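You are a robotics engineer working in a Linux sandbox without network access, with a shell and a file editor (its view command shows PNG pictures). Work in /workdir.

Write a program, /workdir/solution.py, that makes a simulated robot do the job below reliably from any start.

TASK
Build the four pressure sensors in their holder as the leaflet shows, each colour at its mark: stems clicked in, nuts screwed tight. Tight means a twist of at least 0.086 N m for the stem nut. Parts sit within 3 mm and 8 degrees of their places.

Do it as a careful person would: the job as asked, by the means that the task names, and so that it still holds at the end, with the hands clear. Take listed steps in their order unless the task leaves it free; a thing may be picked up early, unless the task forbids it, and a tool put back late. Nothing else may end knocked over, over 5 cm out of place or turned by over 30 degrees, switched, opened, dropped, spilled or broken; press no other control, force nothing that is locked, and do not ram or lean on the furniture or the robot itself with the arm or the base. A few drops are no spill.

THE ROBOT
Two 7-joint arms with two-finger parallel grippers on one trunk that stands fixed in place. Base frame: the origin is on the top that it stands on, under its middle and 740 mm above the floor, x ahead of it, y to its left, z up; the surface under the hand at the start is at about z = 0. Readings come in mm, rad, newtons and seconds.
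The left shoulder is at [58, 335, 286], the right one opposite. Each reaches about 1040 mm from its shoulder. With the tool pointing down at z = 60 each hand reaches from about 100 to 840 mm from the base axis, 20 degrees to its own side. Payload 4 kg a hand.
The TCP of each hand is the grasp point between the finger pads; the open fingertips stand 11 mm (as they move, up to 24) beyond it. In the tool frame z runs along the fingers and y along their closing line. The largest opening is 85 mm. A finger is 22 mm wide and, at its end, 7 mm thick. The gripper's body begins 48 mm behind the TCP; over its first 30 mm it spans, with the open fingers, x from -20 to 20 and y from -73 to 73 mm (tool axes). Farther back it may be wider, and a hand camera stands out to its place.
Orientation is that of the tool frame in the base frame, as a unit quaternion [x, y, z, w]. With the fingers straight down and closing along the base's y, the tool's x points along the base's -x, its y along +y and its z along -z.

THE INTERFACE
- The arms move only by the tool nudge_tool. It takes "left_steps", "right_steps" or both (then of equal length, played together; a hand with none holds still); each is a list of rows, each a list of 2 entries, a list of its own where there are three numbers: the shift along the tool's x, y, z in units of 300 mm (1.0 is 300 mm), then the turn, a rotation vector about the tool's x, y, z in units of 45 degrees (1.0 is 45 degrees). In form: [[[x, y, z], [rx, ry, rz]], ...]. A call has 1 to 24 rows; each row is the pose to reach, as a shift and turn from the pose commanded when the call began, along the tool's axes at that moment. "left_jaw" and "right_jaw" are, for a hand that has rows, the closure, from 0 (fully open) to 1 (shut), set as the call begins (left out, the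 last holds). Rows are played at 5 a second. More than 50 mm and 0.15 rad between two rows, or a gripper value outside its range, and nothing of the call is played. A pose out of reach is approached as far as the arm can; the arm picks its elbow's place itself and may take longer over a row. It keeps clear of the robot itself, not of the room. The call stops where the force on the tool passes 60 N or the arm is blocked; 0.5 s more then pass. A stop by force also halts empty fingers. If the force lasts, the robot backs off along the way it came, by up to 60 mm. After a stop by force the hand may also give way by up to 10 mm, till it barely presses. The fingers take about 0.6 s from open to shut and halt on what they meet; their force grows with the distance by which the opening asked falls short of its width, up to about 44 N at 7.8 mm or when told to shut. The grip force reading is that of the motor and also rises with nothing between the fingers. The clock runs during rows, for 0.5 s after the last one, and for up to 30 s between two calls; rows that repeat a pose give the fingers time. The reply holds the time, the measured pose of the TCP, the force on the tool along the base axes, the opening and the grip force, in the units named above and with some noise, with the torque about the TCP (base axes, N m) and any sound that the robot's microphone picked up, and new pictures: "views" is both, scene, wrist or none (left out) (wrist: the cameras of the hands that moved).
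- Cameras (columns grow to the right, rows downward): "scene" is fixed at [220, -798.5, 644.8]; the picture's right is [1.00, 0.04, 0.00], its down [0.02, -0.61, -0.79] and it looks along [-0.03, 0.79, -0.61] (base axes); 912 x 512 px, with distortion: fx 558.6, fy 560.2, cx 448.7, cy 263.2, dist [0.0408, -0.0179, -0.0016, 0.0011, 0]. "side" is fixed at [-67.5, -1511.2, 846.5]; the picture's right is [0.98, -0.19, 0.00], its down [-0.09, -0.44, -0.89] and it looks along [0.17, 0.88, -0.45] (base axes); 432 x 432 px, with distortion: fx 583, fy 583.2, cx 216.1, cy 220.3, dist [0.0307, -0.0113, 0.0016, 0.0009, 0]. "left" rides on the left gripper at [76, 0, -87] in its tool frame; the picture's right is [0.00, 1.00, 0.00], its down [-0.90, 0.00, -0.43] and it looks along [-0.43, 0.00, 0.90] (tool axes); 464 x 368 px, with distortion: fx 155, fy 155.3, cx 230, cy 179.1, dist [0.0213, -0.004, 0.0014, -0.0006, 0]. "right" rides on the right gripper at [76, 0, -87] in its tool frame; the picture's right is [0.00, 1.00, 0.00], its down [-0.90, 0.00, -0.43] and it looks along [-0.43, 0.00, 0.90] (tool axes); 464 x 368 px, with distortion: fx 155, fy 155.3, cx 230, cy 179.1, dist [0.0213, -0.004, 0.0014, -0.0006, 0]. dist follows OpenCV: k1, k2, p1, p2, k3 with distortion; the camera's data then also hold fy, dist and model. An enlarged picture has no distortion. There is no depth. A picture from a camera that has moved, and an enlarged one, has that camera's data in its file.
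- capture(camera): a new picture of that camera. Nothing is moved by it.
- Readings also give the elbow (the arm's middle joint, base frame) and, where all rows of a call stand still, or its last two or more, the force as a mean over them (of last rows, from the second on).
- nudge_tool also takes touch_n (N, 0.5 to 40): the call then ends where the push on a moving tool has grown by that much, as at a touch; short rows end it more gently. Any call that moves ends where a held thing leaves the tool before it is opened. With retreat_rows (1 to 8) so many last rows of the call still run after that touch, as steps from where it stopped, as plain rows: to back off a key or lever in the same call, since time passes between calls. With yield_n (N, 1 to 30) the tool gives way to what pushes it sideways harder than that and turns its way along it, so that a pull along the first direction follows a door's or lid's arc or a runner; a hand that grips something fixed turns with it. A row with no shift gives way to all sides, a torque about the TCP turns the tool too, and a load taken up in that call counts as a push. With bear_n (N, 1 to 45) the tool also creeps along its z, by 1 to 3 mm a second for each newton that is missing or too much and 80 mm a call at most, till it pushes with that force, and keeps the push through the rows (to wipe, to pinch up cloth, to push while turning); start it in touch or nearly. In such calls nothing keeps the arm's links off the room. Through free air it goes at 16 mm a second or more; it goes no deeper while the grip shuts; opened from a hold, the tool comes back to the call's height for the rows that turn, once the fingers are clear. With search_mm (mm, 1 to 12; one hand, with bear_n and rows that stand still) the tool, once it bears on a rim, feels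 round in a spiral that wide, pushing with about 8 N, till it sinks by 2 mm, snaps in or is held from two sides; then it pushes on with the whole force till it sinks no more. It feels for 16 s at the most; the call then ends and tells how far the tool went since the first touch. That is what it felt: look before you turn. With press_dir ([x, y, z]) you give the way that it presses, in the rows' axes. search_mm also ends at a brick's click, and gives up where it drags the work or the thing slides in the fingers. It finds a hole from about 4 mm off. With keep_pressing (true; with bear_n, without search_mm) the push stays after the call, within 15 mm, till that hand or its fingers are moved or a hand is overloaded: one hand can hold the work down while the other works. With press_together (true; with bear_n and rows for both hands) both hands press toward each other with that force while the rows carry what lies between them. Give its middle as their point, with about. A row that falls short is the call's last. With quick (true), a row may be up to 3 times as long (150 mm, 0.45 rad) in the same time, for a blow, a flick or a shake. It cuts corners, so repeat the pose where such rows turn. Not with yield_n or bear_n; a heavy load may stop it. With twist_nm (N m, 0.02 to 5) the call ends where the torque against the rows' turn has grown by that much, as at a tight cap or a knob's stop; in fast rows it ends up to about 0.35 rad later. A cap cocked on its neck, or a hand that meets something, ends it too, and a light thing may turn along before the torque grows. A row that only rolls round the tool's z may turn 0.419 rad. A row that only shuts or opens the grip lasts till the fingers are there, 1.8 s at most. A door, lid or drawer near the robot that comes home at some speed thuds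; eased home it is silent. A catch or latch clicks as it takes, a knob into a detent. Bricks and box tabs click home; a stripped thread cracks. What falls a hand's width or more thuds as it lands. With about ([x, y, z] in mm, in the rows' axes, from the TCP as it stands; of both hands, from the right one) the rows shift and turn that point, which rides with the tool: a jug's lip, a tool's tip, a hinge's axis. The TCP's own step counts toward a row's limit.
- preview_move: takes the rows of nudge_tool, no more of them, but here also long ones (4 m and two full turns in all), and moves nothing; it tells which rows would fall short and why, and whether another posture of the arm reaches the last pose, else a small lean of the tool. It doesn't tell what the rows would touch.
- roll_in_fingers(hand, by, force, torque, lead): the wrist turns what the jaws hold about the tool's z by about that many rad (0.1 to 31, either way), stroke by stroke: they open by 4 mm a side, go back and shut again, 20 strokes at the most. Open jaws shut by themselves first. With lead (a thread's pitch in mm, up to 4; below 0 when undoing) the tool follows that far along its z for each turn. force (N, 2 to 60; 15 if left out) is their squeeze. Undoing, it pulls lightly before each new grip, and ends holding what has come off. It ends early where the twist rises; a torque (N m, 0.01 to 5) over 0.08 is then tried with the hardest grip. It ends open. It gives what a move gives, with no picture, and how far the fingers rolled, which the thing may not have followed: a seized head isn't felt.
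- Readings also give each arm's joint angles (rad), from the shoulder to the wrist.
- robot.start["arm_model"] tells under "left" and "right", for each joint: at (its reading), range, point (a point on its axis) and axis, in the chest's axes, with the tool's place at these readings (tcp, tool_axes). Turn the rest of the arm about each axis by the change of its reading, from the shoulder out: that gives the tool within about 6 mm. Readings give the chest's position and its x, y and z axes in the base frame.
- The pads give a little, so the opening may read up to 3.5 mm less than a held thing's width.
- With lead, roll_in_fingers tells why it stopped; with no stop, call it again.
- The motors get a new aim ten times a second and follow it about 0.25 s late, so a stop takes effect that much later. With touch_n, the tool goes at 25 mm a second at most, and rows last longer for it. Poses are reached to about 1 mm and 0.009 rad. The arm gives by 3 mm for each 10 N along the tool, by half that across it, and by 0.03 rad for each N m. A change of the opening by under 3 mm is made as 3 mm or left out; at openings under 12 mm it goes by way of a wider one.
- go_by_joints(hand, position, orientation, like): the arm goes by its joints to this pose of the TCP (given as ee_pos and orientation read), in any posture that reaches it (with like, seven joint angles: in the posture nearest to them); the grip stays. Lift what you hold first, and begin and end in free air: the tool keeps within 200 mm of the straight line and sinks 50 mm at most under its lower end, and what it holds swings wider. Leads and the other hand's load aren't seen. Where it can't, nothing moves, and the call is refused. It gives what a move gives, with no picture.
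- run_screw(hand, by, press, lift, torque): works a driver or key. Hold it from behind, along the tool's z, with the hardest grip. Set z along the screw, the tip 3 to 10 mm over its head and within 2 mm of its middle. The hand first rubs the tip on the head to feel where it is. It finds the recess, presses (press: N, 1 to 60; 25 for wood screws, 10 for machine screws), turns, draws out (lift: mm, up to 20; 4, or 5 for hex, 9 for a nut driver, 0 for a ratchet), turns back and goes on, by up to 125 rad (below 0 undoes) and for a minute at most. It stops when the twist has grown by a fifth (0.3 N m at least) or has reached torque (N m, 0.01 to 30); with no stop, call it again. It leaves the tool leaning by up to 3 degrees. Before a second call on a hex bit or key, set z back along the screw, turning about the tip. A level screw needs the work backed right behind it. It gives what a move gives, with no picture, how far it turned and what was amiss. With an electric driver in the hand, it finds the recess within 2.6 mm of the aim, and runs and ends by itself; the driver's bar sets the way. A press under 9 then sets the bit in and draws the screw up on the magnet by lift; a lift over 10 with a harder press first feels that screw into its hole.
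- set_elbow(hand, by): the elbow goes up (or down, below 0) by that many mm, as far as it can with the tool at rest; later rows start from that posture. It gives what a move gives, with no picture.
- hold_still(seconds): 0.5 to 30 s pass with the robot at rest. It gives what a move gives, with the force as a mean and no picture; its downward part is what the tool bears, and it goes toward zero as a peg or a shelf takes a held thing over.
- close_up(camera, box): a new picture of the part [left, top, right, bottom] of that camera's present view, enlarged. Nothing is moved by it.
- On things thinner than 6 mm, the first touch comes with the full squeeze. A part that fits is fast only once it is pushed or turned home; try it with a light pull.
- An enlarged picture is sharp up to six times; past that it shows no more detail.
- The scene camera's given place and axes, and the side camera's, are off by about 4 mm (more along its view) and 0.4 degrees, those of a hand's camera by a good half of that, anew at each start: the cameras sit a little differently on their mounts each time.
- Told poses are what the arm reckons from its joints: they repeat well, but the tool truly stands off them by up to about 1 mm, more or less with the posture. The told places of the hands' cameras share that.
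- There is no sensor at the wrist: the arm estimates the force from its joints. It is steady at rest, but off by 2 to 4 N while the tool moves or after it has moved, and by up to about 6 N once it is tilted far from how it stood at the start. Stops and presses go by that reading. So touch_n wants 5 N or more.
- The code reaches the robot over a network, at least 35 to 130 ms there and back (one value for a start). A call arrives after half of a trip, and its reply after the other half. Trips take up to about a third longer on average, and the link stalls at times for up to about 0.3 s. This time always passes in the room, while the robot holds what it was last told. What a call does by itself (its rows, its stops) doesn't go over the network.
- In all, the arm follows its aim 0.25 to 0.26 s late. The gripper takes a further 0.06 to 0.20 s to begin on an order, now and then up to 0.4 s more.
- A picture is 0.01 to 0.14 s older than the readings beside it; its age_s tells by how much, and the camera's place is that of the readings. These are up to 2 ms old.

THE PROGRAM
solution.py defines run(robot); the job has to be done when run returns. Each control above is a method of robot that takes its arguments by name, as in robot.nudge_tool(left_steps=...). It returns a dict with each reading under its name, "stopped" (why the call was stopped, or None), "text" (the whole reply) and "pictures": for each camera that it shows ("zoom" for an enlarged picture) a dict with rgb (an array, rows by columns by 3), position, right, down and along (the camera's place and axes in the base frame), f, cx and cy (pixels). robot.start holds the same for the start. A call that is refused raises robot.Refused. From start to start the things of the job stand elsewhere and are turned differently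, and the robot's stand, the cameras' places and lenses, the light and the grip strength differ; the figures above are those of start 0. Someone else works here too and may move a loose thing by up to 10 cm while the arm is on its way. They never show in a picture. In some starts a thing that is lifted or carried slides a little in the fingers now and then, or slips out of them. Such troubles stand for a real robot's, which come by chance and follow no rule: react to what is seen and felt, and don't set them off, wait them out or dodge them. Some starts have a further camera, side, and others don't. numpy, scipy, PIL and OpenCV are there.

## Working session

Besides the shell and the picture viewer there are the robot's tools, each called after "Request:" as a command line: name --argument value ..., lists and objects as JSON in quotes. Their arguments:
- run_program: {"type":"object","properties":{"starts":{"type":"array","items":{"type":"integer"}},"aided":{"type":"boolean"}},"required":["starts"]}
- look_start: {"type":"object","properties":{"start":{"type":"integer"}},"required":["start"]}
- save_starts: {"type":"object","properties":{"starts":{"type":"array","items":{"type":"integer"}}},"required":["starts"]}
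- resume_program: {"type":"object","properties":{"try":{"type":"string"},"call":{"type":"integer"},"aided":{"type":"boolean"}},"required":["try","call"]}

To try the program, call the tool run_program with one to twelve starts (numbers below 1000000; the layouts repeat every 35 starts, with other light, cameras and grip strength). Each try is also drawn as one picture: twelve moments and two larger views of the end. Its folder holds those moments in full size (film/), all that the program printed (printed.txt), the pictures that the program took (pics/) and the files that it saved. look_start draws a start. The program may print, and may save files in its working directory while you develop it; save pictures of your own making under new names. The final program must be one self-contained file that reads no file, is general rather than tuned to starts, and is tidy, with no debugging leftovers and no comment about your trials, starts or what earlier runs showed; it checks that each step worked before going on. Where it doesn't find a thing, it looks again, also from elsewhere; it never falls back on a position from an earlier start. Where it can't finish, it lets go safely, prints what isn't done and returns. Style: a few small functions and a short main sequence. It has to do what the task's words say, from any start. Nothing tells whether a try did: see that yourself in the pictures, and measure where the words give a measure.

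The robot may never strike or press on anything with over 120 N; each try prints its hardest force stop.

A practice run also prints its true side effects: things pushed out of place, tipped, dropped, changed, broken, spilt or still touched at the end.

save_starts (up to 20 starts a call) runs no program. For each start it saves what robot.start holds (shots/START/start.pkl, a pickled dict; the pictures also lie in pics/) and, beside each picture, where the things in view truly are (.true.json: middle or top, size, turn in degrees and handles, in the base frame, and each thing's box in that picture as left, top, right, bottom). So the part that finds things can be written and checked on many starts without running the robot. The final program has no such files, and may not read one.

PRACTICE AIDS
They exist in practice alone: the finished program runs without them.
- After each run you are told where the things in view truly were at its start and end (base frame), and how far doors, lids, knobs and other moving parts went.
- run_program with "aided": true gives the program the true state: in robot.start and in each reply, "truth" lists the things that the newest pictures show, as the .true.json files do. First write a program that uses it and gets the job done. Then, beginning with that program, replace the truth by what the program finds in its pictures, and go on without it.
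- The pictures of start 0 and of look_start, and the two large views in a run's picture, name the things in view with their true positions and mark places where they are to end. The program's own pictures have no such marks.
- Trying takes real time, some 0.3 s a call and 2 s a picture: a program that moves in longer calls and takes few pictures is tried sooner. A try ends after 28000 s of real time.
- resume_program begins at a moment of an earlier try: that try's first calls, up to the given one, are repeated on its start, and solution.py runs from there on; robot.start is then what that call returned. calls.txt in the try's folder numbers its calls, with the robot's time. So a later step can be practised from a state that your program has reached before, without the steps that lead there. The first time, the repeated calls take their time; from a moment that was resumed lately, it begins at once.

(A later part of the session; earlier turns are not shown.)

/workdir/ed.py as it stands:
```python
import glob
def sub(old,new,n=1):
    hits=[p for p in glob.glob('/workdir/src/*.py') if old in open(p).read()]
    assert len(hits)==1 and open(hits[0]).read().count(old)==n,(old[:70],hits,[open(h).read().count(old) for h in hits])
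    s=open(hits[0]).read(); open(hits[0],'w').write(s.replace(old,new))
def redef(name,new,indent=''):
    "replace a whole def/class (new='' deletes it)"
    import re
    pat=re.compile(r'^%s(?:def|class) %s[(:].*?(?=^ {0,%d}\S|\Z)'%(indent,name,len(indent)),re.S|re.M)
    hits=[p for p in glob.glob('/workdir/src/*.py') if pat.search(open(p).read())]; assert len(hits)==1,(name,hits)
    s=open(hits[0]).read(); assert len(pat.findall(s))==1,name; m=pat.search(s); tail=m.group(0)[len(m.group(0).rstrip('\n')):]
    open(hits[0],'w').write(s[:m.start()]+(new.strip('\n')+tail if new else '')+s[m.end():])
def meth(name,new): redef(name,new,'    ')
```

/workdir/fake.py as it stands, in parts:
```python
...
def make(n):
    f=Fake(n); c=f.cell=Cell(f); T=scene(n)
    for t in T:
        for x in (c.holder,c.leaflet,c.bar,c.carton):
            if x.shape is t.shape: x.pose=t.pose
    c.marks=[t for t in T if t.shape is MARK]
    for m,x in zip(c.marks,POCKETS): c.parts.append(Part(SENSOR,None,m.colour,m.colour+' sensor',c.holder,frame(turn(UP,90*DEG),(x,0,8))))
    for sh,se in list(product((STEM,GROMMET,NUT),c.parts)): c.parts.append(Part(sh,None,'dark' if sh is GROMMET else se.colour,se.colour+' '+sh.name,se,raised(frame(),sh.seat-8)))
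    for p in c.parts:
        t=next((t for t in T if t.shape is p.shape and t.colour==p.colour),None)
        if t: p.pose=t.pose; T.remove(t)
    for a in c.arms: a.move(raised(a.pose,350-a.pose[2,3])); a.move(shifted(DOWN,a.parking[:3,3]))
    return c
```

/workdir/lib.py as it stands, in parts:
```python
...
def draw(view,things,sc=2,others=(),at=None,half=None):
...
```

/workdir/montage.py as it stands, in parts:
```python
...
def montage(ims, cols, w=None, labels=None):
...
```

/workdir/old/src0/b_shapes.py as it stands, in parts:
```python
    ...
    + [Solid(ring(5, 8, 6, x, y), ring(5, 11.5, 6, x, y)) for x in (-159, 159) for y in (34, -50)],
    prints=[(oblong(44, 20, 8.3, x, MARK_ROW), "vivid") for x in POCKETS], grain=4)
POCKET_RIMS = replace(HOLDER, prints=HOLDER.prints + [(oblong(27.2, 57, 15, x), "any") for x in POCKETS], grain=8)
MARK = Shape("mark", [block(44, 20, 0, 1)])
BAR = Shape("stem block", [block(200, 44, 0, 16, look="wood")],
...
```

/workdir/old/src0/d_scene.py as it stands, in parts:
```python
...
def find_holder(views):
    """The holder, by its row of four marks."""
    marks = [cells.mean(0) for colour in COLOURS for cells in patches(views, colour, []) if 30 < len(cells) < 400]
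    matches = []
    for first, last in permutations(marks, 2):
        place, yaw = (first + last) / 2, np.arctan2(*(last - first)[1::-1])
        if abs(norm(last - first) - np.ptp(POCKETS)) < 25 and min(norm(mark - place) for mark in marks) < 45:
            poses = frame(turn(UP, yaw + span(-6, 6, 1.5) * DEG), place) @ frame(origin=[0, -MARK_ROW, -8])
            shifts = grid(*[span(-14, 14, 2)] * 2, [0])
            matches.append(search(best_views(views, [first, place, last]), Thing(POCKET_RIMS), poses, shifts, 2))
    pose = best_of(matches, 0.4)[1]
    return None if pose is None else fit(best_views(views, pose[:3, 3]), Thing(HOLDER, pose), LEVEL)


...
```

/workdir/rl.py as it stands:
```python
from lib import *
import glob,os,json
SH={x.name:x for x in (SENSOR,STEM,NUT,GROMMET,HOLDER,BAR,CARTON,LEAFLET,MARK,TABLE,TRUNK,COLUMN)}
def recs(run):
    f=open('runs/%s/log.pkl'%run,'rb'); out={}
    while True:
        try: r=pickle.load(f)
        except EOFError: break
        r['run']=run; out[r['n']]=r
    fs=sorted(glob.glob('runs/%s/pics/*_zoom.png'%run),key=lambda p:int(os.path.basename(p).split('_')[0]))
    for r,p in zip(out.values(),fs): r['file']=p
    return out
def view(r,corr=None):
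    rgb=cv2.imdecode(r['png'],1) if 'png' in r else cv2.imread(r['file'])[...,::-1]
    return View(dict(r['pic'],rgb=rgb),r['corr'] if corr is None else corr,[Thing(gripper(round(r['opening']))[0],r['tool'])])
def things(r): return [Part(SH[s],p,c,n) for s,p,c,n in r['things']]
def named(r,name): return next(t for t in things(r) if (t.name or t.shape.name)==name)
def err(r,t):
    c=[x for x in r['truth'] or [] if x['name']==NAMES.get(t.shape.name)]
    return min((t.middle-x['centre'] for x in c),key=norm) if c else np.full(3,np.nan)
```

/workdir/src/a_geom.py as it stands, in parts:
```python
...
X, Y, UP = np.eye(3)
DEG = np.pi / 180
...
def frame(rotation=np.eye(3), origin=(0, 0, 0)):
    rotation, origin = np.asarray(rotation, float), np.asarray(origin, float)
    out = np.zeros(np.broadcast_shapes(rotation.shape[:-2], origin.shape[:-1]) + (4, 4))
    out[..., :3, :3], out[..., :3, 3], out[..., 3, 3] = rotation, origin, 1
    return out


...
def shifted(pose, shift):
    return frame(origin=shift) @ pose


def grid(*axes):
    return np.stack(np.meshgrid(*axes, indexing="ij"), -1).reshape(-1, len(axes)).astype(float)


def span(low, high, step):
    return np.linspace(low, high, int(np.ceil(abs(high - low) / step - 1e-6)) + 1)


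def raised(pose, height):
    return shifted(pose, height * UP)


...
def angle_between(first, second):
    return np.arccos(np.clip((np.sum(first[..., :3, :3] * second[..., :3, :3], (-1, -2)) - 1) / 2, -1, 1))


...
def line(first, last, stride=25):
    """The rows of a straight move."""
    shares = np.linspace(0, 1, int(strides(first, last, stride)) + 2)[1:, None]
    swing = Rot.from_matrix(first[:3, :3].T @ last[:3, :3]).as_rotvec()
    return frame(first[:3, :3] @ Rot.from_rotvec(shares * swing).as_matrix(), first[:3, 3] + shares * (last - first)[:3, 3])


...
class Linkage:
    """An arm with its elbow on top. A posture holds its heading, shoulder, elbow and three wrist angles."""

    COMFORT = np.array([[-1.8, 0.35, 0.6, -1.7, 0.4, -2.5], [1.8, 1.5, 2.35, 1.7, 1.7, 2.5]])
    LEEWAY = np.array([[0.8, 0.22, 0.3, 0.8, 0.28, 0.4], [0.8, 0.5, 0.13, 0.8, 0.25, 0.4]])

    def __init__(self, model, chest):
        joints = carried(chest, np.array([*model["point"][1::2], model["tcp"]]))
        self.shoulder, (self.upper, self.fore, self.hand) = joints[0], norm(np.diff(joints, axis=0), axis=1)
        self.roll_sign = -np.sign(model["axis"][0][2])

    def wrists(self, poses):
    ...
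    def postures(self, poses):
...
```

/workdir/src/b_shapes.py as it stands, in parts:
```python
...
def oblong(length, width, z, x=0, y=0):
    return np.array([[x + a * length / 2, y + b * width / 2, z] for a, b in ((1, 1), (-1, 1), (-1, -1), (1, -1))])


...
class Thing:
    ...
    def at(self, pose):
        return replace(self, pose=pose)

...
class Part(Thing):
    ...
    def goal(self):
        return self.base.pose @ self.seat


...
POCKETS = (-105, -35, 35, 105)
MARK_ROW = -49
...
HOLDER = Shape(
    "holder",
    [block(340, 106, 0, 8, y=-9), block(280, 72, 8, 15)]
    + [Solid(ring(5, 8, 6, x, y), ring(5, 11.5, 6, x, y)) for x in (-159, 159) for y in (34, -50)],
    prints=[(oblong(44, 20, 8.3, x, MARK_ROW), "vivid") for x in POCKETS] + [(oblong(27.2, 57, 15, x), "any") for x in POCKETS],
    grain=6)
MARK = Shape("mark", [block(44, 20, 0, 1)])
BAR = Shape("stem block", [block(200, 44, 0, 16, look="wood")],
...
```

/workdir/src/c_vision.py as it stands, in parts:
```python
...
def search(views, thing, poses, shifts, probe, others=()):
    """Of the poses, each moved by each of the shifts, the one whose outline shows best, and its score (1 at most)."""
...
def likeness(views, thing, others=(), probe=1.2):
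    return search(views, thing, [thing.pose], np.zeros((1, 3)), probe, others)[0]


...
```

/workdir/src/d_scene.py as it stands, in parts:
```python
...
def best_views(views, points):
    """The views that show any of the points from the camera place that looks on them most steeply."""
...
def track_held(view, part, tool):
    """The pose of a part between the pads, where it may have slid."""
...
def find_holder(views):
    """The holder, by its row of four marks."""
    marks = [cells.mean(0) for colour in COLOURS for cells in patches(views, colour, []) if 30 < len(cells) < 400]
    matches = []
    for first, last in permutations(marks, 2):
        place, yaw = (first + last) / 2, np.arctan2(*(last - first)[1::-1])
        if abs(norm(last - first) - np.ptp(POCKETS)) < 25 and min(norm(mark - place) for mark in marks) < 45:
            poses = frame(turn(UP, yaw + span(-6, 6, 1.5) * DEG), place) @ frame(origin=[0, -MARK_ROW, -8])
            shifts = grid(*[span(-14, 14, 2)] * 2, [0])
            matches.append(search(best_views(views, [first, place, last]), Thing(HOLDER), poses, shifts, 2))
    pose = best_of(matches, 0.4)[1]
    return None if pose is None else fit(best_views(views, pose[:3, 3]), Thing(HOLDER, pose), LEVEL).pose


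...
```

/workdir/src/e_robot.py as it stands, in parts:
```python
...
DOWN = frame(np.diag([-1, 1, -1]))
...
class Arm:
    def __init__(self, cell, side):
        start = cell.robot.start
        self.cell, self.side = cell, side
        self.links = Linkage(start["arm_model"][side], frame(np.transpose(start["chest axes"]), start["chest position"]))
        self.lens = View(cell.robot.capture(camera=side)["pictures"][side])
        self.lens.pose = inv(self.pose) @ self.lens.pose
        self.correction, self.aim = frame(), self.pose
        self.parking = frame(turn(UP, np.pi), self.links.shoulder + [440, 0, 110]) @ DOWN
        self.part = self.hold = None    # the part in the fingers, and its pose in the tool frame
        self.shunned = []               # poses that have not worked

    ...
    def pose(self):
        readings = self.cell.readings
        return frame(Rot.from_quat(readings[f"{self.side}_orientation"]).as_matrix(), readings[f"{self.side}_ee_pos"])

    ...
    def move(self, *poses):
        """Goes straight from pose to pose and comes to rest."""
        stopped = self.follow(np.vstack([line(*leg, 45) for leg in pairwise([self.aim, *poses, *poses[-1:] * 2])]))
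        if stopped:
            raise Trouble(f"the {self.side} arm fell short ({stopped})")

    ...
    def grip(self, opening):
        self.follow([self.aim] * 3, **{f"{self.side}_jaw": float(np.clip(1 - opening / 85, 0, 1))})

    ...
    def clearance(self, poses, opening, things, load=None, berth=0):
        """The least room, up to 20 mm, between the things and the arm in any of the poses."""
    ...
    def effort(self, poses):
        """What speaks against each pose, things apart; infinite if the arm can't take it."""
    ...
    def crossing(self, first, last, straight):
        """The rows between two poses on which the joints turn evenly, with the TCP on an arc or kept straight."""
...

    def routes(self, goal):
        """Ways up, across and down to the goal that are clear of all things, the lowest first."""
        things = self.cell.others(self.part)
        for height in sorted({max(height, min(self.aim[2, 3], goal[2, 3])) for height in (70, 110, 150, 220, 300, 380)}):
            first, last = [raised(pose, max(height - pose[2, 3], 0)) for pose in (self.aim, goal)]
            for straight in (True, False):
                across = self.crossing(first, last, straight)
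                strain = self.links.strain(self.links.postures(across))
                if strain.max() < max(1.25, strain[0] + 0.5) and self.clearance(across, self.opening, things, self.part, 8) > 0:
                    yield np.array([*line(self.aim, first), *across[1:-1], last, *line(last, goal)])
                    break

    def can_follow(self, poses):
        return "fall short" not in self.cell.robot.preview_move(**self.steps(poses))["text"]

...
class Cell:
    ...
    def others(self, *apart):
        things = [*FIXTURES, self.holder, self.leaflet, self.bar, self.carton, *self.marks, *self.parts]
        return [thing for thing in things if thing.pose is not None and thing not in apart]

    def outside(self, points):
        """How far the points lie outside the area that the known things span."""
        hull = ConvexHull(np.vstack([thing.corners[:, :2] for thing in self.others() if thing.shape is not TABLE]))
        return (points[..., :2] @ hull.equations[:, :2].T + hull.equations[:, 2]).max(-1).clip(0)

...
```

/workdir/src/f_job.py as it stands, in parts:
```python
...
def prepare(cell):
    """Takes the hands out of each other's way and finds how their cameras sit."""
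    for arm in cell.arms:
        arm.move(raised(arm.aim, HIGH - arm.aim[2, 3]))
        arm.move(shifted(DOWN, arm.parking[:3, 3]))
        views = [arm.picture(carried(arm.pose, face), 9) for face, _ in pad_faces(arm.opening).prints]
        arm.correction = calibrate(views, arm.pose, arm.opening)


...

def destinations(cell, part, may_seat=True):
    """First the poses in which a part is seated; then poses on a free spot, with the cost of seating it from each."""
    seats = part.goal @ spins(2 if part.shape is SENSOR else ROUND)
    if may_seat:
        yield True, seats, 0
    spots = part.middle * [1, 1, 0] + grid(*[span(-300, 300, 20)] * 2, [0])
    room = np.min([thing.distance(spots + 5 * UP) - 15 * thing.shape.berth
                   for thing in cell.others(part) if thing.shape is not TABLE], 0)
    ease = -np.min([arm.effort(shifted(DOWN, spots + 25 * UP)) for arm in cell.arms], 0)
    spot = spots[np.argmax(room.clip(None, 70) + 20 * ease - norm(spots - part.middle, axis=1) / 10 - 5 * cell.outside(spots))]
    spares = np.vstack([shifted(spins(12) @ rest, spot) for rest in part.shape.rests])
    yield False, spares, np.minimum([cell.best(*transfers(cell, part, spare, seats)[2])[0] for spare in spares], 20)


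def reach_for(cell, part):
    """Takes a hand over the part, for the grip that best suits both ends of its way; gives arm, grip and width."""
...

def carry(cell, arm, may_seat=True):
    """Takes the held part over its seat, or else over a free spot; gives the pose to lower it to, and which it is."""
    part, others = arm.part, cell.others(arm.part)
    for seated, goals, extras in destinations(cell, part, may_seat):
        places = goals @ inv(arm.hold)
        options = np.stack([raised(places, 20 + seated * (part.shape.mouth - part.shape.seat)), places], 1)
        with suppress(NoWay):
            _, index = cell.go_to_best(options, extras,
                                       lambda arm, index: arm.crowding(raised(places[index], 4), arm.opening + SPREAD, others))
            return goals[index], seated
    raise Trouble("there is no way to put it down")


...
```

```bash
cd /workdir; ./lg 017_start1 650 702 | grep -v "> \|tilt"; n=$(grep -m1 "its top is" runs/017_start5/log.txt | awk '{print $1}'); ./lg 017_start5 $((n-22)) $n | grep -v "> "
```

```text
 650 947.6 < track blue sensor's nut 0.93 [199.2 -170.4 10.5] ax[0. 0. 1.] ERR[-0.8 0.6 -0.5] 
 650 947.6 < find_part red sensor's grommet 0.79,[227.5 -121.1 0. ] [227.5 -121.1 4.5] ax[0. 0. 1.] ERR[-0.5 0.9 -0.5] 
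 650 947.6 < settle red sensor's grommet [228. -121.6 0. ] [228. -121.6 4.5] ax[0. 0. 1.] ERR[-0. 0.4 -0.5] 
 650 947.6 < inspect red sensor's grommet True 
 652 950.1 . nudge l 7 [228.2 -121.4 63.8] F [-1.8 -0.5 0.6] Tz -0.02 o0.0 g24 
 653 951.0 . set_e l 0 {'by': 300} [228.1 -121.3 63.7] F [-1.7 -0.5 0.7] Tz -0.03 o0.0 g24 left hand out of reach, approached as far as the arm can: r
 654 952.7 . nudge l 3 {'left_jaw': 0.68} [228.1 -121.3 63.7] F [-1.7 -0.5 0.6] Tz -0.02 o26.7 g0 
 654 952.7 < reach_for red sensor's grommet left,[0. 0. 25.8],17.80 
 655 952.7 < track red sensor's grommet 1.00 [227.6 -121.2 4.5] ax[0. 0. 1.] ERR[-0.4 0.8 -0.5] 
 656 954.1 . nudge l 3 [227.6 -121.3 64.1] F [-0.4 -0.7 0.5] Tz 0.04 o26.7 g0 
 657 959.1 . nudge l 22 {'touch_n': 6} [227.4 -121.3 26. ] F [-0.6 -1.6 0.9] Tz 0.05 o26.7 g0 
 658 960.6 . nudge l 3 {'left_jaw': 0.82} [227.4 -121.4 26.2] F [-0.5 -1.5 1.2] Tz 0.08 o15.1 g3 
 658 960.6 < pick red sensor's grommet left 
 660 963.8 . nudge l 12 [380.6 124.8 118. ] F [-1.8 0. -1. ] Tz -0.14 o15.1 g3 
 660 963.8 < carry [379.8 125.7 28. ],True 
 661 963.8 < track red sensor 0.72 [379.7 125.8 16.5] ax[1. 0. 0.] ERR[-1.3 0.8 -0.5] 
 661 963.8 < track_held red sensor's grommet [386. 115.2 107.3] [385. 117. 111.3] ax[-0.23 0.39 0.89] ERR[4. -7. 15.3] 
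 661 963.8 TROUBLE there is no way to put it down
 661 963.8 TROUBLE there is no way to put it down
 663 972.5 . nudge l 23 [201.6 -23.3 120.3] F [-2. 0.4 0.8] Tz -0.04 o15.1 g4 
 664 974.6 . set_e l 0 {'by': 300} [201.5 -23.3 120.2] F [-1.4 0.5 0. ] Tz 0.00 o15.1 g3 left hand out of reach, approached as far as the arm can: row
 666 976.2 . nudge l 4 [220.6 50.8 120.9] F [-0.5 -1. -0.3] Tz -0.01 o15.1 g3 
 667 976.2 < find_part yellow sensor's grommet 0.85,[137.6 34.3 0. ] [137.6 34.3 4.5] ax[0. 0. 1.] ERR[-0.4 1.3 -0.5] 
 667 976.2 < settle yellow sensor's grommet [137.9 33.9 0. ] [137.9 33.9 4.5] ax[0. 0. 1.] ERR[-0.1 0.9 -0.5] 
 667 976.2 < inspect yellow sensor's grommet True 
 669 982.2 . nudge l 24 [142.7 31.6 70.7] F [1.1 0.2 0.2] Tz -0.20 o15.1 g3 
 670 983.5 . nudge l 3 [142.9 31.5 66. ] F [0.5 -1.3 0.1] Tz -0.21 o15.1 g4 
 671 984.7 . set_e l 0 {'by': 300} [142.6 31.8 65.9] F [-1.2 -0.4 -0.2] Tz -0.28 o15.1 g4 left hand out of reach, approached as far as the arm can: ro
 672 986.2 . nudge l 3 {'left_jaw': 0.74} [142.6 31.8 65.9] F [-1.1 -0.3 -0.2] Tz -0.30 o22.7 g0 
 672 986.2 < reach_for yellow sensor's grommet left,[4.9 -2.8 27. ],17.80 
 673 986.2 < track yellow sensor's grommet 0.64 [138.2 32.5 4.5] ax[0. 0. 1.] ERR[0.2 -0.5 -0.5] 
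 674 987.6 . nudge l 3 [143.4 29.3 65. ] F [-2.4 -0.2 1.6] Tz -0.33 o22.7 g0 
 675 992.6 . nudge l 22 {'touch_n': 6} [143.1 29.2 26.8] F [-2.2 -0.3 1.3] Tz -0.15 o22.7 g0 
 676 994.4 . nudge l 3 {'left_jaw': 0.82} [143.3 29.1 26.7] F [-1.7 -0.5 0.8] Tz -0.23 o16.5 g2 stopped in row 3 (left hand): the held thing left the 
 676 994.4 TROUBLE it slipped out of the fingers
 678 997.8 . nudge l 13 [435.3 85. 119.9] F [-1.2 0.6 1. ] Tz -0.16 o15.1 g0 
 679 999.1 . set_e l 0 {'by': 300} [435.3 85.1 119.9] F [-1.9 0.1 1.4] Tz -0.14 o15.1 g0 left hand out of reach, approached as far as the arm can: row
 681 1000.7 . nudge l 4 [435.3 9.1 119.9] F [-2.5 -0.6 1.3] Tz 0.01 o15.1 g0 
 682 1000.7 < find_part green sensor's grommet 0.86,[511.5 46.9 0. ] [511.5 46.9 4.5] ax[0. 0. 1.] ERR[-0.5 0.9 -0.5] 
 682 1000.7 < settle green sensor's grommet [511.5 46.9 0. ] [511.5 46.9 4.5] ax[0. 0. 1.] ERR[-0.5 0.9 -0.5] 
 682 1000.7 < inspect green sensor's grommet True 
 684 1004.2 . nudge l 11 [511.4 46.8 64. ] F [-2.6 -0.5 -0.1] Tz 0.07 o15.1 g0 
 685 1005.6 . nudge l 3 {'left_jaw': 0.68} [511.4 46.8 64.1] F [-2.5 -0.4 -0.1] Tz 0.08 o27.3 g0 
 685 1005.6 < reach_for green sensor's grommet left,[0. 0. 25.8],17.80 
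 686 1005.6 < track green sensor's grommet 1.00 [510.7 47.4 4.5] ax[0. 0. 1.] ERR[-1.3 1.4 -0.5] 
 687 1007.0 . nudge l 3 [510.2 46.9 64. ] F [-0.8 -0.8 0.5] Tz 0.01 o27.3 g0 
 688 1012.1 . nudge l 22 {'touch_n': 6} [510.6 47.1 25.3] F [-2.3 1.2 2.3] Tz -0.02 o27.3 g0 
 689 1013.5 . nudge l 3 {'left_jaw': 0.82} [510.6 47.1 25.3] F [-2.3 1.1 2.2] Tz -0.02 o15.9 g2 
 689 1013.5 < pick green sensor's grommet left 
 691 1016.1 . nudge l 9 [378.5 -14.5 115.6] F [-1.7 -0.8 -0.5] Tz -0.10 o15.9 g2 
 691 1016.1 < carry [378.7 -14.7 28. ],True 
 692 1016.1 < track green sensor 0.76 [379.5 -15.2 16.5] ax[1. 0. 0.] ERR[-0.5 0.8 -0.5] 
 692 1016.1 < track_held green sensor's grommet [378.7 -14.9 90.9] [378.7 -14.9 95.4] ax[0.01 -0.01 1. ] ERR[-0.3 0.1 0.4] 
 693 1017.6 . nudge l 3 [378.5 -14.4 99.9] F [-2.3 -0.3 1.4] Tz 0.13 o15.9 g2 
 694 1023.0 . nudge l 24 {'touch_n': 6} [378.5 -14.2 55.2] F [0. 0.4 -0.2] Tz 0.06 o17.6 g7 
 695 1024.5 . nudge l 4 {'touch_n': 6} [379. -14.5 53.2] F [-0.9 0.2 -0.1] Tz 0.11 o17.6 g7 TOUCH4
 696 1026.2 . nudge l 3 {'left_jaw': 0.66} [379. -14.5 53.2] F [-0.6 0.1 -0.6] Tz 0.13 o28.4 g0 
 698 1027.9 . nudge l 5 [379.4 -14.8 109.6] F [-1.3 -1.9 0.2] Tz 0.01 o28.4 g0 
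 699 1029.6 . nudge l 3 {'left_jaw': 0.84} [379.3 -14.9 109.5] F [-1.3 -2. 0.2] Tz -0.01 o13.2 g0 
 700 1029.6 < track green sensor 0.73 [379.4 -15.1 16.5] ax[1. 0. 0.] ERR[-0.6 0.9 -0.5] 
 701 1031.0 . nudge l 3 [379.8 -15.1 101.2] F [0.1 0.1 0.3] Tz 0.10 o13.2 g0 
 701 1031.0 < stand_over green sensor's grommet left,[379.4 -15.1 61.3] 
 702 1036.4 . nudge l 24 {'touch_n': 6} [379.3 -14.9 60.9] F [-1.6 1.1 1.7] Tz 0.06 o13.2 g0 TOUCH24
 731 986.4 . nudge r 3 [248. 17.5 63.8] F [-0.8 -1.1 -1.8] Tz -0.07 o26.8 g0 
 732 991.4 . nudge r 22 {'touch_n': 6} [247.9 17.4 25.8] F [0.9 -1.7 0.5] Tz 0.07 o26.8 g0 
 733 992.9 . nudge r 3 {'right_jaw': 0.82} [247.9 17.5 25.9] F [1. -1.7 0.7] Tz 0.07 o14.8 g4 
 733 992.9 < pick red sensor's grommet right 
 735 996.5 . nudge r 15 [380.6 174.9 116.1] F [-1.9 -0.7 -0.7] Tz -0.06 o14.8 g3 
 736 997.6 . set_e r 0 {'by': 300} [380.1 176.1 115.9] F [-2.2 -0.2 -1.8] Tz -0.04 o14.8 g4 right hand out of reach, approached as far as the arm can:
 736 997.6 < carry [380.3 175.7 28. ],True 
 736 997.6 tilt 0 q [0.85 0.88 -0.33 1.17 0.27 1.13 -1.18]
 737 997.6 < track red sensor 0.58 [379. 175. 16.5] ax[1. -0.01 0. ] ERR[-1. -0. -0.5] 
 737 997.6 < track_held red sensor's grommet [369.7 176.3 78. ] [368.3 176.2 82.2] ax[-0.31 -0. 0.95] ERR[-12.7 0.2 -12.8] 
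 739 1000.1 . nudge r 9 [397.8 163.8 123.2] F [-1.3 -0.3 -1.1] Tz -0.01 o14.8 g3 
 740 1001.3 . set_e r 0 {'by': 300} [397.7 163.8 123.1] F [-1.9 -0.7 -1.5] Tz -0.26 o14.8 g3 right hand out of reach, approached as far as the arm can
 740 1001.3 < carry [379. 175. 28.],True 
 740 1001.3 tilt 18 q [0.73 0.9 -0.18 1.1 -0.17 1.21 -1.31]
 741 1001.3 < track red sensor 0.69 [379.1 175.2 16.5] ax[1. -0.01 0. ] ERR[-0.9 0.2 -0.5] 
 741 1001.3 < track_held red sensor's grommet [379.3 174.3 90. ] [379.3 174.3 94.5] ax[0. 0. 1.] ERR[-13.7 7.3 -8.5] 
 742 1002.6 . nudge r 3 [397.5 164.6 107.9] F [-0.4 -1.6 -0.3] Tz -0.18 o14.8 g4 
 743 1007.9 . nudge r 24 {'touch_n': 6} [397.2 164.3 63.8] F [-0.6 -1.2 -0.4] Tz 0.00 o14.8 g4 
 744 1009.3 . nudge r 4 {'touch_n': 6} [397.3 164.4 58. ] F [-0.9 -2.1 -0.2] Tz 0.04 o14.8 g4 
 745 1010.6 . nudge r 3 {'right_jaw': 0.7} [397.3 164.4 58.1] F [-0.9 -2. -0.2] Tz 0.05 o25.6 g0 
 747 1013.2 . nudge r 10 [379.6 175.2 109.5] F [-1.9 -1. -0.3] Tz -0.13 o25.6 g0 
 748 1014.6 . nudge r 3 {'right_jaw': 0.84} [379.6 175.2 109.5] F [-1.9 -1. -0.3] Tz -0.12 o13.7 g0 
 749 1014.6 < track red sensor 0.61 [378.9 172.8 16.5] ax[1. -0. 0.] ERR[-1.1 -2.2 -0.5] 
 750 1015.8 . nudge r 3 [379.2 172.6 101.5] F [-0.8 0. -1.1] Tz 0.04 o13.7 g0 
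 750 1015.8 < stand_over red sensor's grommet right,[378.9 172.8 61.3] 
 750 1015.8 tilt 0 q [0.96 0.86 -0.08 1.2 0.07 1.08 -1.31]
 751 1021.2 . nudge r 24 {'touch_n': 6} [379.4 173. 57.8] F [-1.2 -0.9 3.1] Tz 0.13 o14.0 g1 
 752 1021.9 . nudge r 1 {'touch_n': 6} [379.4 173. 57.8] F [-1.2 -1. 3.1] Tz 0.14 o14.0 g2 
 753 1023.1 . nudge r 3 [378.8 172.9 81.7] F [-0.8 -0.9 -0.4] Tz 0.03 o13.7 g0 
 753 1023.1 TROUBLE its top is -4 mm off its height
```

```bash
cd /workdir; cat > tmp/a.py <<'E'
from rl import *
ims=[]; lab=[]
for s in (1,5):
    R=recs('017_start%d'%s); seen=set()
    for n,r in R.items():
        if r['fn'][-1].startswith('insert') and not r['held'].endswith('sensor'):
            p=named(r,r['held']); v=view(r); q=p.at(track_held(v,p,r['tool']))
            print(s,n,r['held'],'prior',err(r,p),'post',err(r,q),'%.2f %.2f'%(likeness([v],p,probe=.8),likeness([v],q,probe=.8)),'%.1f'%(angle_between(p.pose,q.pose)/DEG))
            if r['held'] not in seen: ims.append(draw(v,[p],1)); lab.append((s,n,r['held']))
            seen.add(r['held'])
print(len(ims)); cv2.imwrite('tmp/m1.png',montage(ims[:16],4,labels=lab))
E
python3 - < tmp/a.py
```

```text
1 470 green sensor's stem prior [ 0.15 -0.48  0.07] post [ 0.94 -1.47 -0.14] 0.46 0.58 0.6
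1 477 green sensor's stem prior [ 0.97 -2.2  -0.  ] post [ 1.26 -2.34  0.29] 0.55 0.57 1.0
1 483 green sensor's stem prior [ 1.33 -1.56 -0.56] post [ 1.12 -1.52 -0.43] 0.56 0.59 0.9
1 519 blue sensor's stem prior [ 0.11 -0.58 -0.2 ] post [-0.08 -0.66 -0.36] 0.47 0.59 2.2
1 587 red sensor's stem prior [-0.75  0.27  1.15] post [-0.9   0.71  1.12] 0.61 0.71 1.1
1 615 yellow sensor's stem prior [-0.36  0.73  0.  ] post [-0.11  1.13  0.41] 0.61 0.64 0.8
1 621 yellow sensor's stem prior [-0.14  0.08  0.66] post [-0.58  0.24  0.75] 0.68 0.64 0.7
1 627 yellow sensor's stem prior [0.15 0.51 0.26] post [-0.03  0.31  0.01] 0.61 0.63 0.6
1 633 yellow sensor's stem prior [-0.95  0.54  3.05] post [-1.16  0.8   0.96] 0.25 0.74 0.7
1 661 red sensor's grommet prior [-0.4  1.1  0.3] post [ 4.   -7.01 15.34] 0.35 0.68 27.1
1 692 green sensor's grommet prior [-0.68  0.64 -0.2 ] post [-0.26  0.1   0.42] 0.54 0.50 0.6
1 721 blue sensor's grommet prior [ 1.24 -1.36  1.57] post [ 1.45 -1.18  2.67] 0.58 0.58 1.1
1 750 red sensor's grommet prior [ 0.77  0.   -0.3 ] post [-6.25  7.19 12.94] 0.01 0.58 4.5
1 778 yellow sensor's grommet prior [nan nan nan] post [nan nan nan] 0.16 0.41 12.7
1 782 yellow sensor's grommet prior [nan nan nan] post [nan nan nan] 0.39 0.66 29.5
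5 475 red sensor's stem prior [-0.   -0.3  -0.96] post [ 0.52 -1.2  -0.86] 0.58 0.58 1.0
5 482 red sensor's stem prior [ 0.8  -0.94 -1.2 ] post [ 0.65 -1.15 -0.73] 0.57 0.59 0.8
5 488 red sensor's stem prior [ 0.56 -0.77  0.1 ] post [ 0.83 -1.07  0.33] 0.57 0.56 1.0
5 522 yellow sensor's stem prior [ 0.02  0.22 -1.82] post [-0.57 -1.56 -2.36] 0.36 0.51 0.4
5 528 yellow sensor's stem prior [-0.22 -0.77 -2.28] post [-0.42 -1.44 -2.1 ] 0.51 0.56 0.6
5 534 yellow sensor's stem prior [-0.92 -2.06 -2.14] post [-0.87 -2.13 -1.87] 0.53 0.57 0.2
5 540 yellow sensor's stem prior [-0.4  -2.2  -2.03] post [-0.39 -2.38 -1.89] 0.56 0.56 0.3
5 546 yellow sensor's stem prior [-0.74 -2.2  -1.18] post [-0.77 -2.1  -0.92] 0.56 0.56 0.4
5 596 blue sensor's stem prior [ 1.34 -0.15  0.2 ] post [ 8.27 -0.15  2.08] 0.23 0.48 19.3
5 599 blue sensor's stem prior [ 5.75 -5.34 -0.87] post [ 5.89 -5.23 -0.91] 0.44 0.39 1.5
5 605 blue sensor's stem prior [ 5.97 -6.11 -0.98] post [ 6.02 -6.12 -0.72] 0.42 0.42 0.1
5 611 blue sensor's stem prior [ 5.65 -5.49 -0.93] post [ 5.72 -5.45 -0.64] 0.41 0.41 0.4
5 617 blue sensor's stem prior [ 6.64 -5.8  -0.25] post [ 5.42 -4.9  -0.09] 0.39 0.43 2.4
5 623 blue sensor's stem prior [ 5.32 -4.46  0.13] post [ 4.25 -3.48  0.36] 0.43 0.41 3.2
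5 629 blue sensor's stem prior [ 4.02 -3.58 -0.06] post [ 4.2  -3.47  0.22] 0.40 0.38 0.6
5 635 blue sensor's stem prior [ 4.41 -4.26  0.41] post [ 3.89 -3.74  0.33] 0.41 0.36 0.5
5 675 blue sensor's stem prior [ 0.13 -0.45 -1.02] post [-0.25 -1.12 -1.65] 0.44 0.39 0.9
5 710 green sensor's stem prior [-0.51 -0.18 -1.01] post [-1.31  0.23 -1.13] 0.47 0.56 0.3
5 737 red sensor's grommet prior [-1.12  0.23 -0.5 ] post [-12.66   0.24 -12.76] 0.23 0.72 18.1
5 741 red sensor's grommet prior [-13.93   7.54  -8.34] post [-13.73   7.33  -8.51] 0.58 0.63 0.4
5 772 yellow sensor's grommet prior [-0.57 -0.4  -0.3 ] post [ 2.3   4.48 10.21] 0.30 0.54 21.0
5 775 yellow sensor's grommet prior [ 8.99 -0.59  7.42] post [ 9.33 -0.76  7.11] 0.47 0.54 1.0
5 801 green sensor's grommet prior [ 0.11 -0.26  0.1 ] post [-11.34   0.07 -11.43] 0.31 0.61 19.5
5 804 green sensor's grommet prior [-12.23   7.84  -6.71] post [-12.96   8.4   -6.77] 0.62 0.61 0.7
5 850 blue sensor's grommet prior [-13.36 -63.61  63.59] post [-10.74 -64.96  43.47] -0.08 0.23 11.6
5 853 blue sensor's grommet prior [-13.12 -63.4   63.56] post [-12.76 -63.57  63.23] 0.02 0.07 0.1
16
```

View /workdir/tmp/m1.png

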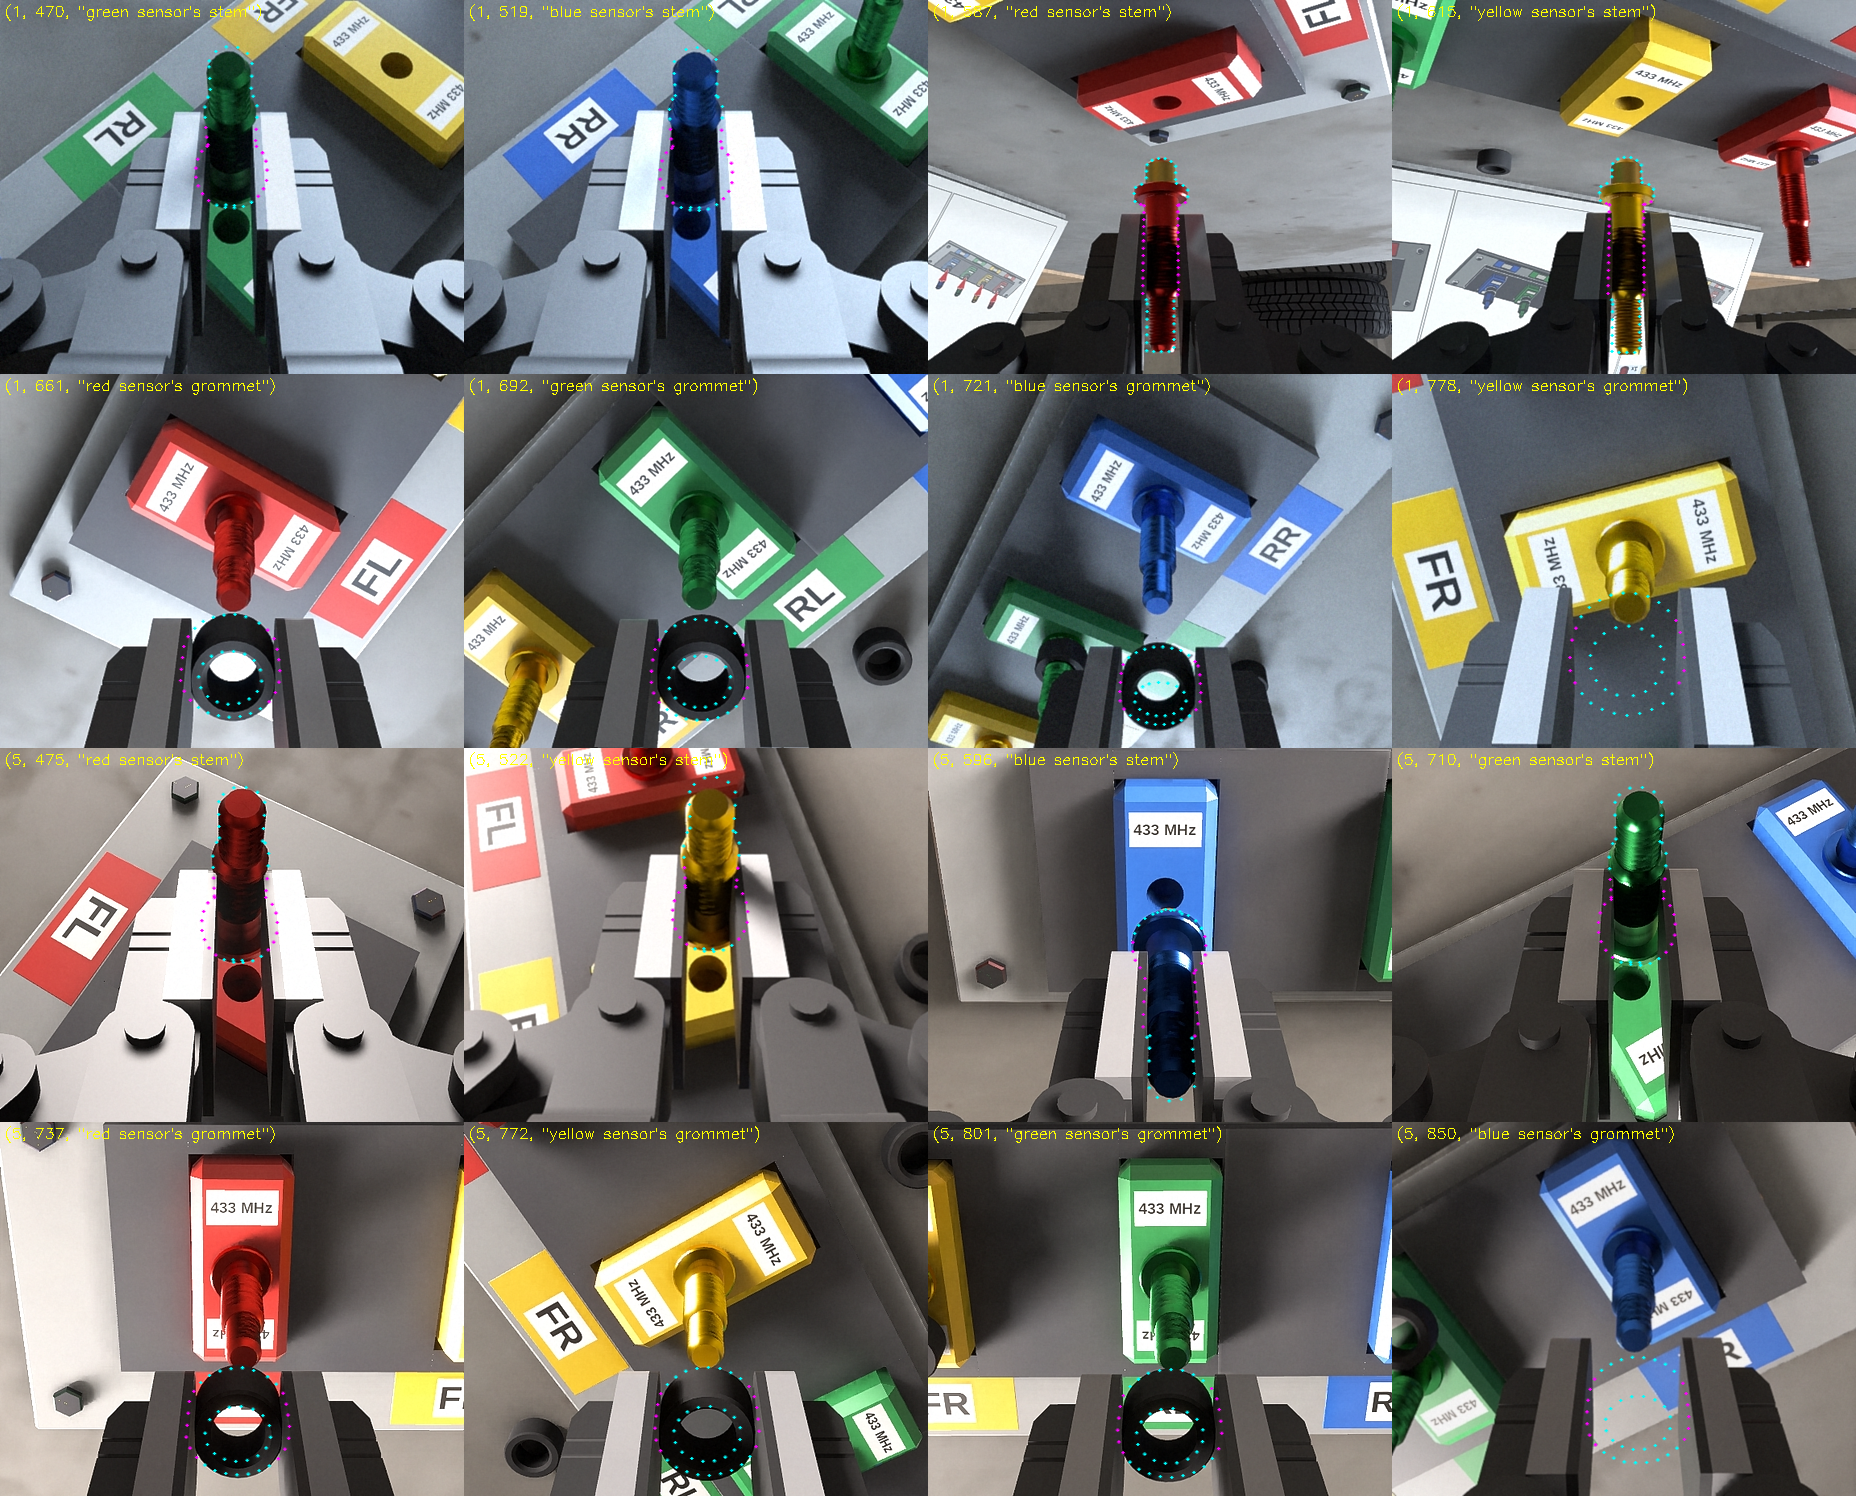

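```bash
cd /workdir; ./lg 017_start10 0 92 170 | grep -v "find_part\|> " | awk '!/preview/ || k++<3' ; grep -c set_e runs/017*/log.txt; grep -h -m1 set_e runs/017_start1/log.txt | cut -c100-400; grep -h preview runs/017*/log.txt | sed 's/.*(row [0-9]*: //; s/; short.*//' | sort | uniq -c; cat > tmp/a.py <<'E'
from fake import *
c=make(18)
for p in c.parts[:4]: p.pose=p.goal
p=[p for p in c.parts if p.name=='red stem'][0]
arm,g,w=reach_for(c,p); tool=p.pose@g; arm.move(tool); arm.grip(w); arm.part,arm.hold=p,inv(g); print(arm.side,w,arm.links.postures(tool))
for s,goals,ex in destinations(c,p): print(goals[0,:3,3],ex,arm.effort(goals@g),arm.effort(raised(goals@g,20)))
E
python3 - < tmp/a.py
```

```text
 3 1.5 . nudge l 4 [570.7 80.1 350.4] F [-1.3 -0.9 -0.6] Tz -0.07 o85.1 g0 
 4 3.7 . nudge l 8 [500.7 335.4 396.4] F [-0.3 -0.9 -0.2] Tz -0.05 o85.1 g0 
 7 5.4 . nudge r 3 [411. -356. 350.2] F [-0.4 0.1 0. ] Tz -0.02 o85.1 g0 
 8 6.9 . nudge r 5 [504.5 -327.4 395.1] F [0.4 1.3 0.2] Tz -0.07 o85.1 g0 
 12 11.1 . nudge l 16 [269.3 -79.8 350.3] F [0.7 0.6 -0.3] Tz 0.18 o85.1 g0 
 13 12.3 . set_e l 0 {'by': 300} [269.8 -79.6 350.4] F [1.3 -0.6 0.3] Tz 0.18 o85.1 g0 left hand out of reach, approached as far as the arm can: row 1
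 20 18.7 . nudge l 24 [500.9 335.9 395.3] F [0.8 -1.2 0.3] Tz 0.05 o85.1 g0 
 21 19.9 . nudge l 3 [500.7 335.4 395.5] F [0.9 -0.9 0.4] Tz 0.04 o85.1 g0 
 22 19.9 . preview right hand would fall short: row 9, 10, 11, 12, 13, 14, 15 (row 9: joint 1 at its end (1 is at the shoulder); short by 8.0 mm and 0.0 rad; another post
 23 19.9 . preview right hand would fall short: row 9, 10, 11, 12, 13, 14, 15, 16 (row 9: joint 1 at its end (1 is at the shoulder); short by 12.0 mm and 0.017 rad; anoth
 24 19.9 . preview right hand would fall short: row 10, 11, 12, 13, 14, 15, 16, 17 (row 10: joint 1 at its end (1 is at the shoulder); short by 14.0 mm and 0.017 rad; ano
 39 24.2 . nudge r 12 [414.3 -24.6 349.9] F [-0.9 0.2 -0.2] Tz 0.01 o85.1 g0 
 40 26.0 . set_e r 0 {'by': 300} [414.3 -24.6 350.2] F [0.7 -0.9 0.4] Tz -0.04 o85.1 g0 right hand out of reach, approached as far as the arm can: row 1
 51 29.8 . nudge r 11 [429.8 7.6 350.2] F [0.8 0.3 0.6] Tz 0.19 o85.1 g0 
 52 30.7 . set_e r 0 {'by': 300} [429.9 7.5 350.1] F [0.9 0.3 0.7] Tz 0.19 o85.1 g0 right hand out of reach, approached as far as the arm can: row 1
 59 35.2 . nudge r 17 [504.4 -328. 394.9] F [0. 1. 0.6] Tz 0.05 o85.1 g0 
 60 36.8 . set_e r 0 {'by': 300} [504.5 -327.9 395.3] F [-0.3 1. 0.6] Tz 0.06 o85.1 g0 right hand out of reach, approached as far as the arm can: row 1
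 62 43.0 . nudge l 24 [283.5 -119.6 350.7] F [0.1 0.3 0.2] Tz -0.03 o85.1 g0 
 63 44.2 . nudge l 3 [283.4 -119.7 350.5] F [0.2 0.3 0.2] Tz -0.03 o85.1 g0 
 64 45.5 . set_e l 0 {'by': 300} [283.3 -119.6 350.6] F [0.7 0.2 -0.5] Tz 0.01 o85.1 g0 left hand out of reach, approached as far as the arm can: row 1
 71 48.9 . nudge l 8 [415.4 -140.6 348.7] F [1. 0.9 0.3] Tz -0.05 o85.1 g0 
 80 53.4 . nudge l 16 [254.9 -293.7 349.7] F [-0.2 -0.3 0.1] Tz -0.01 o85.1 g0 
 87 58.6 . nudge l 21 [500.5 335.4 393.1] F [0.7 -0.2 0.7] Tz 0.01 o85.1 g0 
 89 64.1 . nudge r 24 [495.1 -421.4 349.8] F [-0.1 1.2 0.5] Tz 0.08 o85.1 g0 
 90 64.9 . nudge r 1 [495.1 -421.5 349.7] F [-0.1 1.3 0.2] Tz 0.08 o85.1 g0 
runs/017_start1/log.txt:38
runs/017_start10/log.txt:32
runs/017_start26/log.txt:18
runs/017_start5/log.txt:29
hand out of reach, approached as far as the arm can: row 1
     46 joint 1 at its end (1 is at the shoulder)
      3 joint 1, 7 at its end (1 is at the shoulder)
      1 joint 4 at its end (1 is at the shoulder)
     12 the arm would meet the other arm
right 54.4 [-0.48  0.58  2.32 -0.25  0.24 -0.32]
[379.96 -25.19  16.  ] 0 [inf inf inf inf inf inf inf inf inf inf inf inf inf inf inf inf inf inf inf inf inf inf inf inf] [inf inf inf inf inf inf inf inf inf inf inf inf inf inf inf inf inf inf inf inf inf inf inf inf]
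[ 247.61 -325.84    9.22] [ 5.09  5.11  5.13  5.5  20.   20.   20.   20.   20.    5.57  4.92  5.02] [inf inf inf inf inf inf inf inf inf inf inf inf] [inf inf inf inf inf inf inf inf inf inf inf inf]
```

```bash
cd /workdir; python3 - <<'E'
from ed import *
sub("[[-1.8, 0.35, 0.6,","[[-1.8, 0.38, 0.6,")
meth('routes','''
    def routes(self, goal):
        """Ways up, across and down to the goal that are clear of all things, the lowest first."""
        things = self.cell.others(self.part)
        for height in sorted({max(height, min(self.aim[2, 3], goal[2, 3])) for height in (70, 110, 150, 220, 300, 380)}):
            first, last = [raised(pose, max(height - pose[2, 3], 0)) for pose in (self.aim, goal)]
            for straight, bearable in (True, 0.3), (False, 1.2), (True, 1.2):
                across = self.crossing(first, last, straight)
                strain = self.links.strain(self.links.postures(across))
                if (strain.max() < max(bearable, min(strain[[0, -1]].max() + 0.1, 1.2), strain[0] * bearable)
                        and self.clearance(across, self.opening, things, self.part, 8) > 0):
                    yield np.array([*line(self.aim, first), *across[1:-1], last, *line(last, goal)])
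                    break
''')
sub("self.links.shoulder + [440, 0, 110]","self.links.shoulder + [470, 0, 80]")
sub("""        arm.move(shifted(DOWN, arm.parking[:3, 3]))
""","""        arm.move(*arm.crossing(arm.aim, arm.parking, straight=False), arm.parking)
""")
sub("""    spots = part.middle * [1, 1, 0] + grid(*[span(-300, 300, 20)] * 2, [0])
""","""    spots = grid(span(100, 700, 20), span(-400, 400, 20), [0])
""")
sub("""    ease = -np.min([arm.effort(shifted(DOWN, spots + 25 * UP)) for arm in cell.arms], 0)
    spot = spots[np.argmax(room.clip(None, 70) + 20 * ease - norm(spots - part.middle, axis=1) / 10 - 5 * cell.outside(spots))]
""","""    effort = sum(arm.effort(frame(arm.parking[:3, :3], spots + 25 * UP)).clip(0, 3) for arm in cell.arms)
    spot = spots[np.argmax(room.clip(None, 70) - 10 * effort - norm(spots - part.middle, axis=1) / 30 - 5 * cell.outside(spots))]
""")
sub('''def destinations(cell, part, may_seat=True):''','''def destinations(cell, part):''')
sub("""    if may_seat:
        yield True, seats, 0
""","""    yield True, seats, 0
""")
sub("def carry(cell, arm, may_seat=True):","def carry(cell, arm, may_seat=True):")
sub("in destinations(cell, part, may_seat):","in islice(destinations(cell, part), not may_seat, None):")
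sub("""    prints=[(oblong(44, 20, 8.3, x, MARK_ROW), "vivid") for x in POCKETS] + [(oblong(27.2, 57, 15, x), "any") for x in POCKETS],
    grain=6)
""","""    prints=[(oblong(44, 20, 8.3, x, MARK_ROW), "vivid") for x in POCKETS], grain=4)
POCKET_RIMS = replace(HOLDER, prints=HOLDER.prints + [(oblong(27.2, 57, 15, x), "any") for x in POCKETS], grain=8)
""")
sub("search(best_views(views, [first, place, last]), Thing(HOLDER)","search(best_views(views, [first, place, last]), Thing(POCKET_RIMS)")
E
sed -i 's/a.move(shifted(DOWN,a.parking\[:3,3\]))/a.move(*a.crossing(a.aim,a.parking,False),a.parking)/' fake.py;  python3 t_plan.py "range(35)" s | awk '!s[substr($0,1,34)]++' | head -70
```

```text
2 staged 0 4s 
  FAIL yellow stem [945.  40.   6.] reach no hand can get at it 1.3s 
3 staged 3 9s 
  blue stem [260.   0.   6.] right w10 tilt 6/6 eff 0.0/0.0 clr 6.9 top 53 STAGED 2.7s
6 staged 1 7s 
  green stem [ 320. -189.    6.] left w54 tilt 2/2 eff 0.1/0.1 clr 2.2 top 57 STAGED 6.5s 
  blue stem [ 223. -225.    6.] right w10 tilt 36/60 eff 2.8/3.7 clr 8.2 top 54  0.2s
13 staged 0 10s 
  FAIL green stem [ 406. -277.    6.] reach no hand can get at it 4.9s 
19 staged 3 11s 
  blue stem [200.  -0.   6.] right w10 tilt 9/9 eff 0.0/0.0 clr 6.9 top 58 STAGED 2.9s
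22 staged 4 12s 
  blue stem [260. 100.   6.] right w10 tilt 6/6 eff 0.0/0.0 clr 6.9 top 53 STAGED 3.2s
23 staged 1 8s 
  FAIL yellow stem [ 291. -424.    6.] reach no hand can get at it 2.5s 
24 staged 3 18s 
  FAIL green stem [ 373. -303.    6.] reach no hand can get at it 4.3s 
27 staged 1 12s 
  FAIL green stem [ 413. -261.    6.] reach no hand can get at it 4.4s 
28 staged 2 9s 
  FAIL red stem [834.  79.   6.] reach no hand can get at it 1.6s 
30 staged 4 16s 
  blue stem [220.  60.   6.] right w10 tilt 9/9 eff 0.0/0.0 clr 7.1 top 53 STAGED 3.1s
33 staged 2 10s 
  FAIL yellow stem [933.  66.   6.] reach no hand can get at it 1.3s 
  green stem [ 540. -180.    6.] right w10 tilt 6/6 eff 0.0/0.0 clr 6.9 top 53 STAGED 4.5s
32 staged 4 14s 
  green stem [260. -40.   6.] right w10 tilt 6/6 eff 0.0/0.0 clr 6.9 top 53 STAGED 3.4s
```

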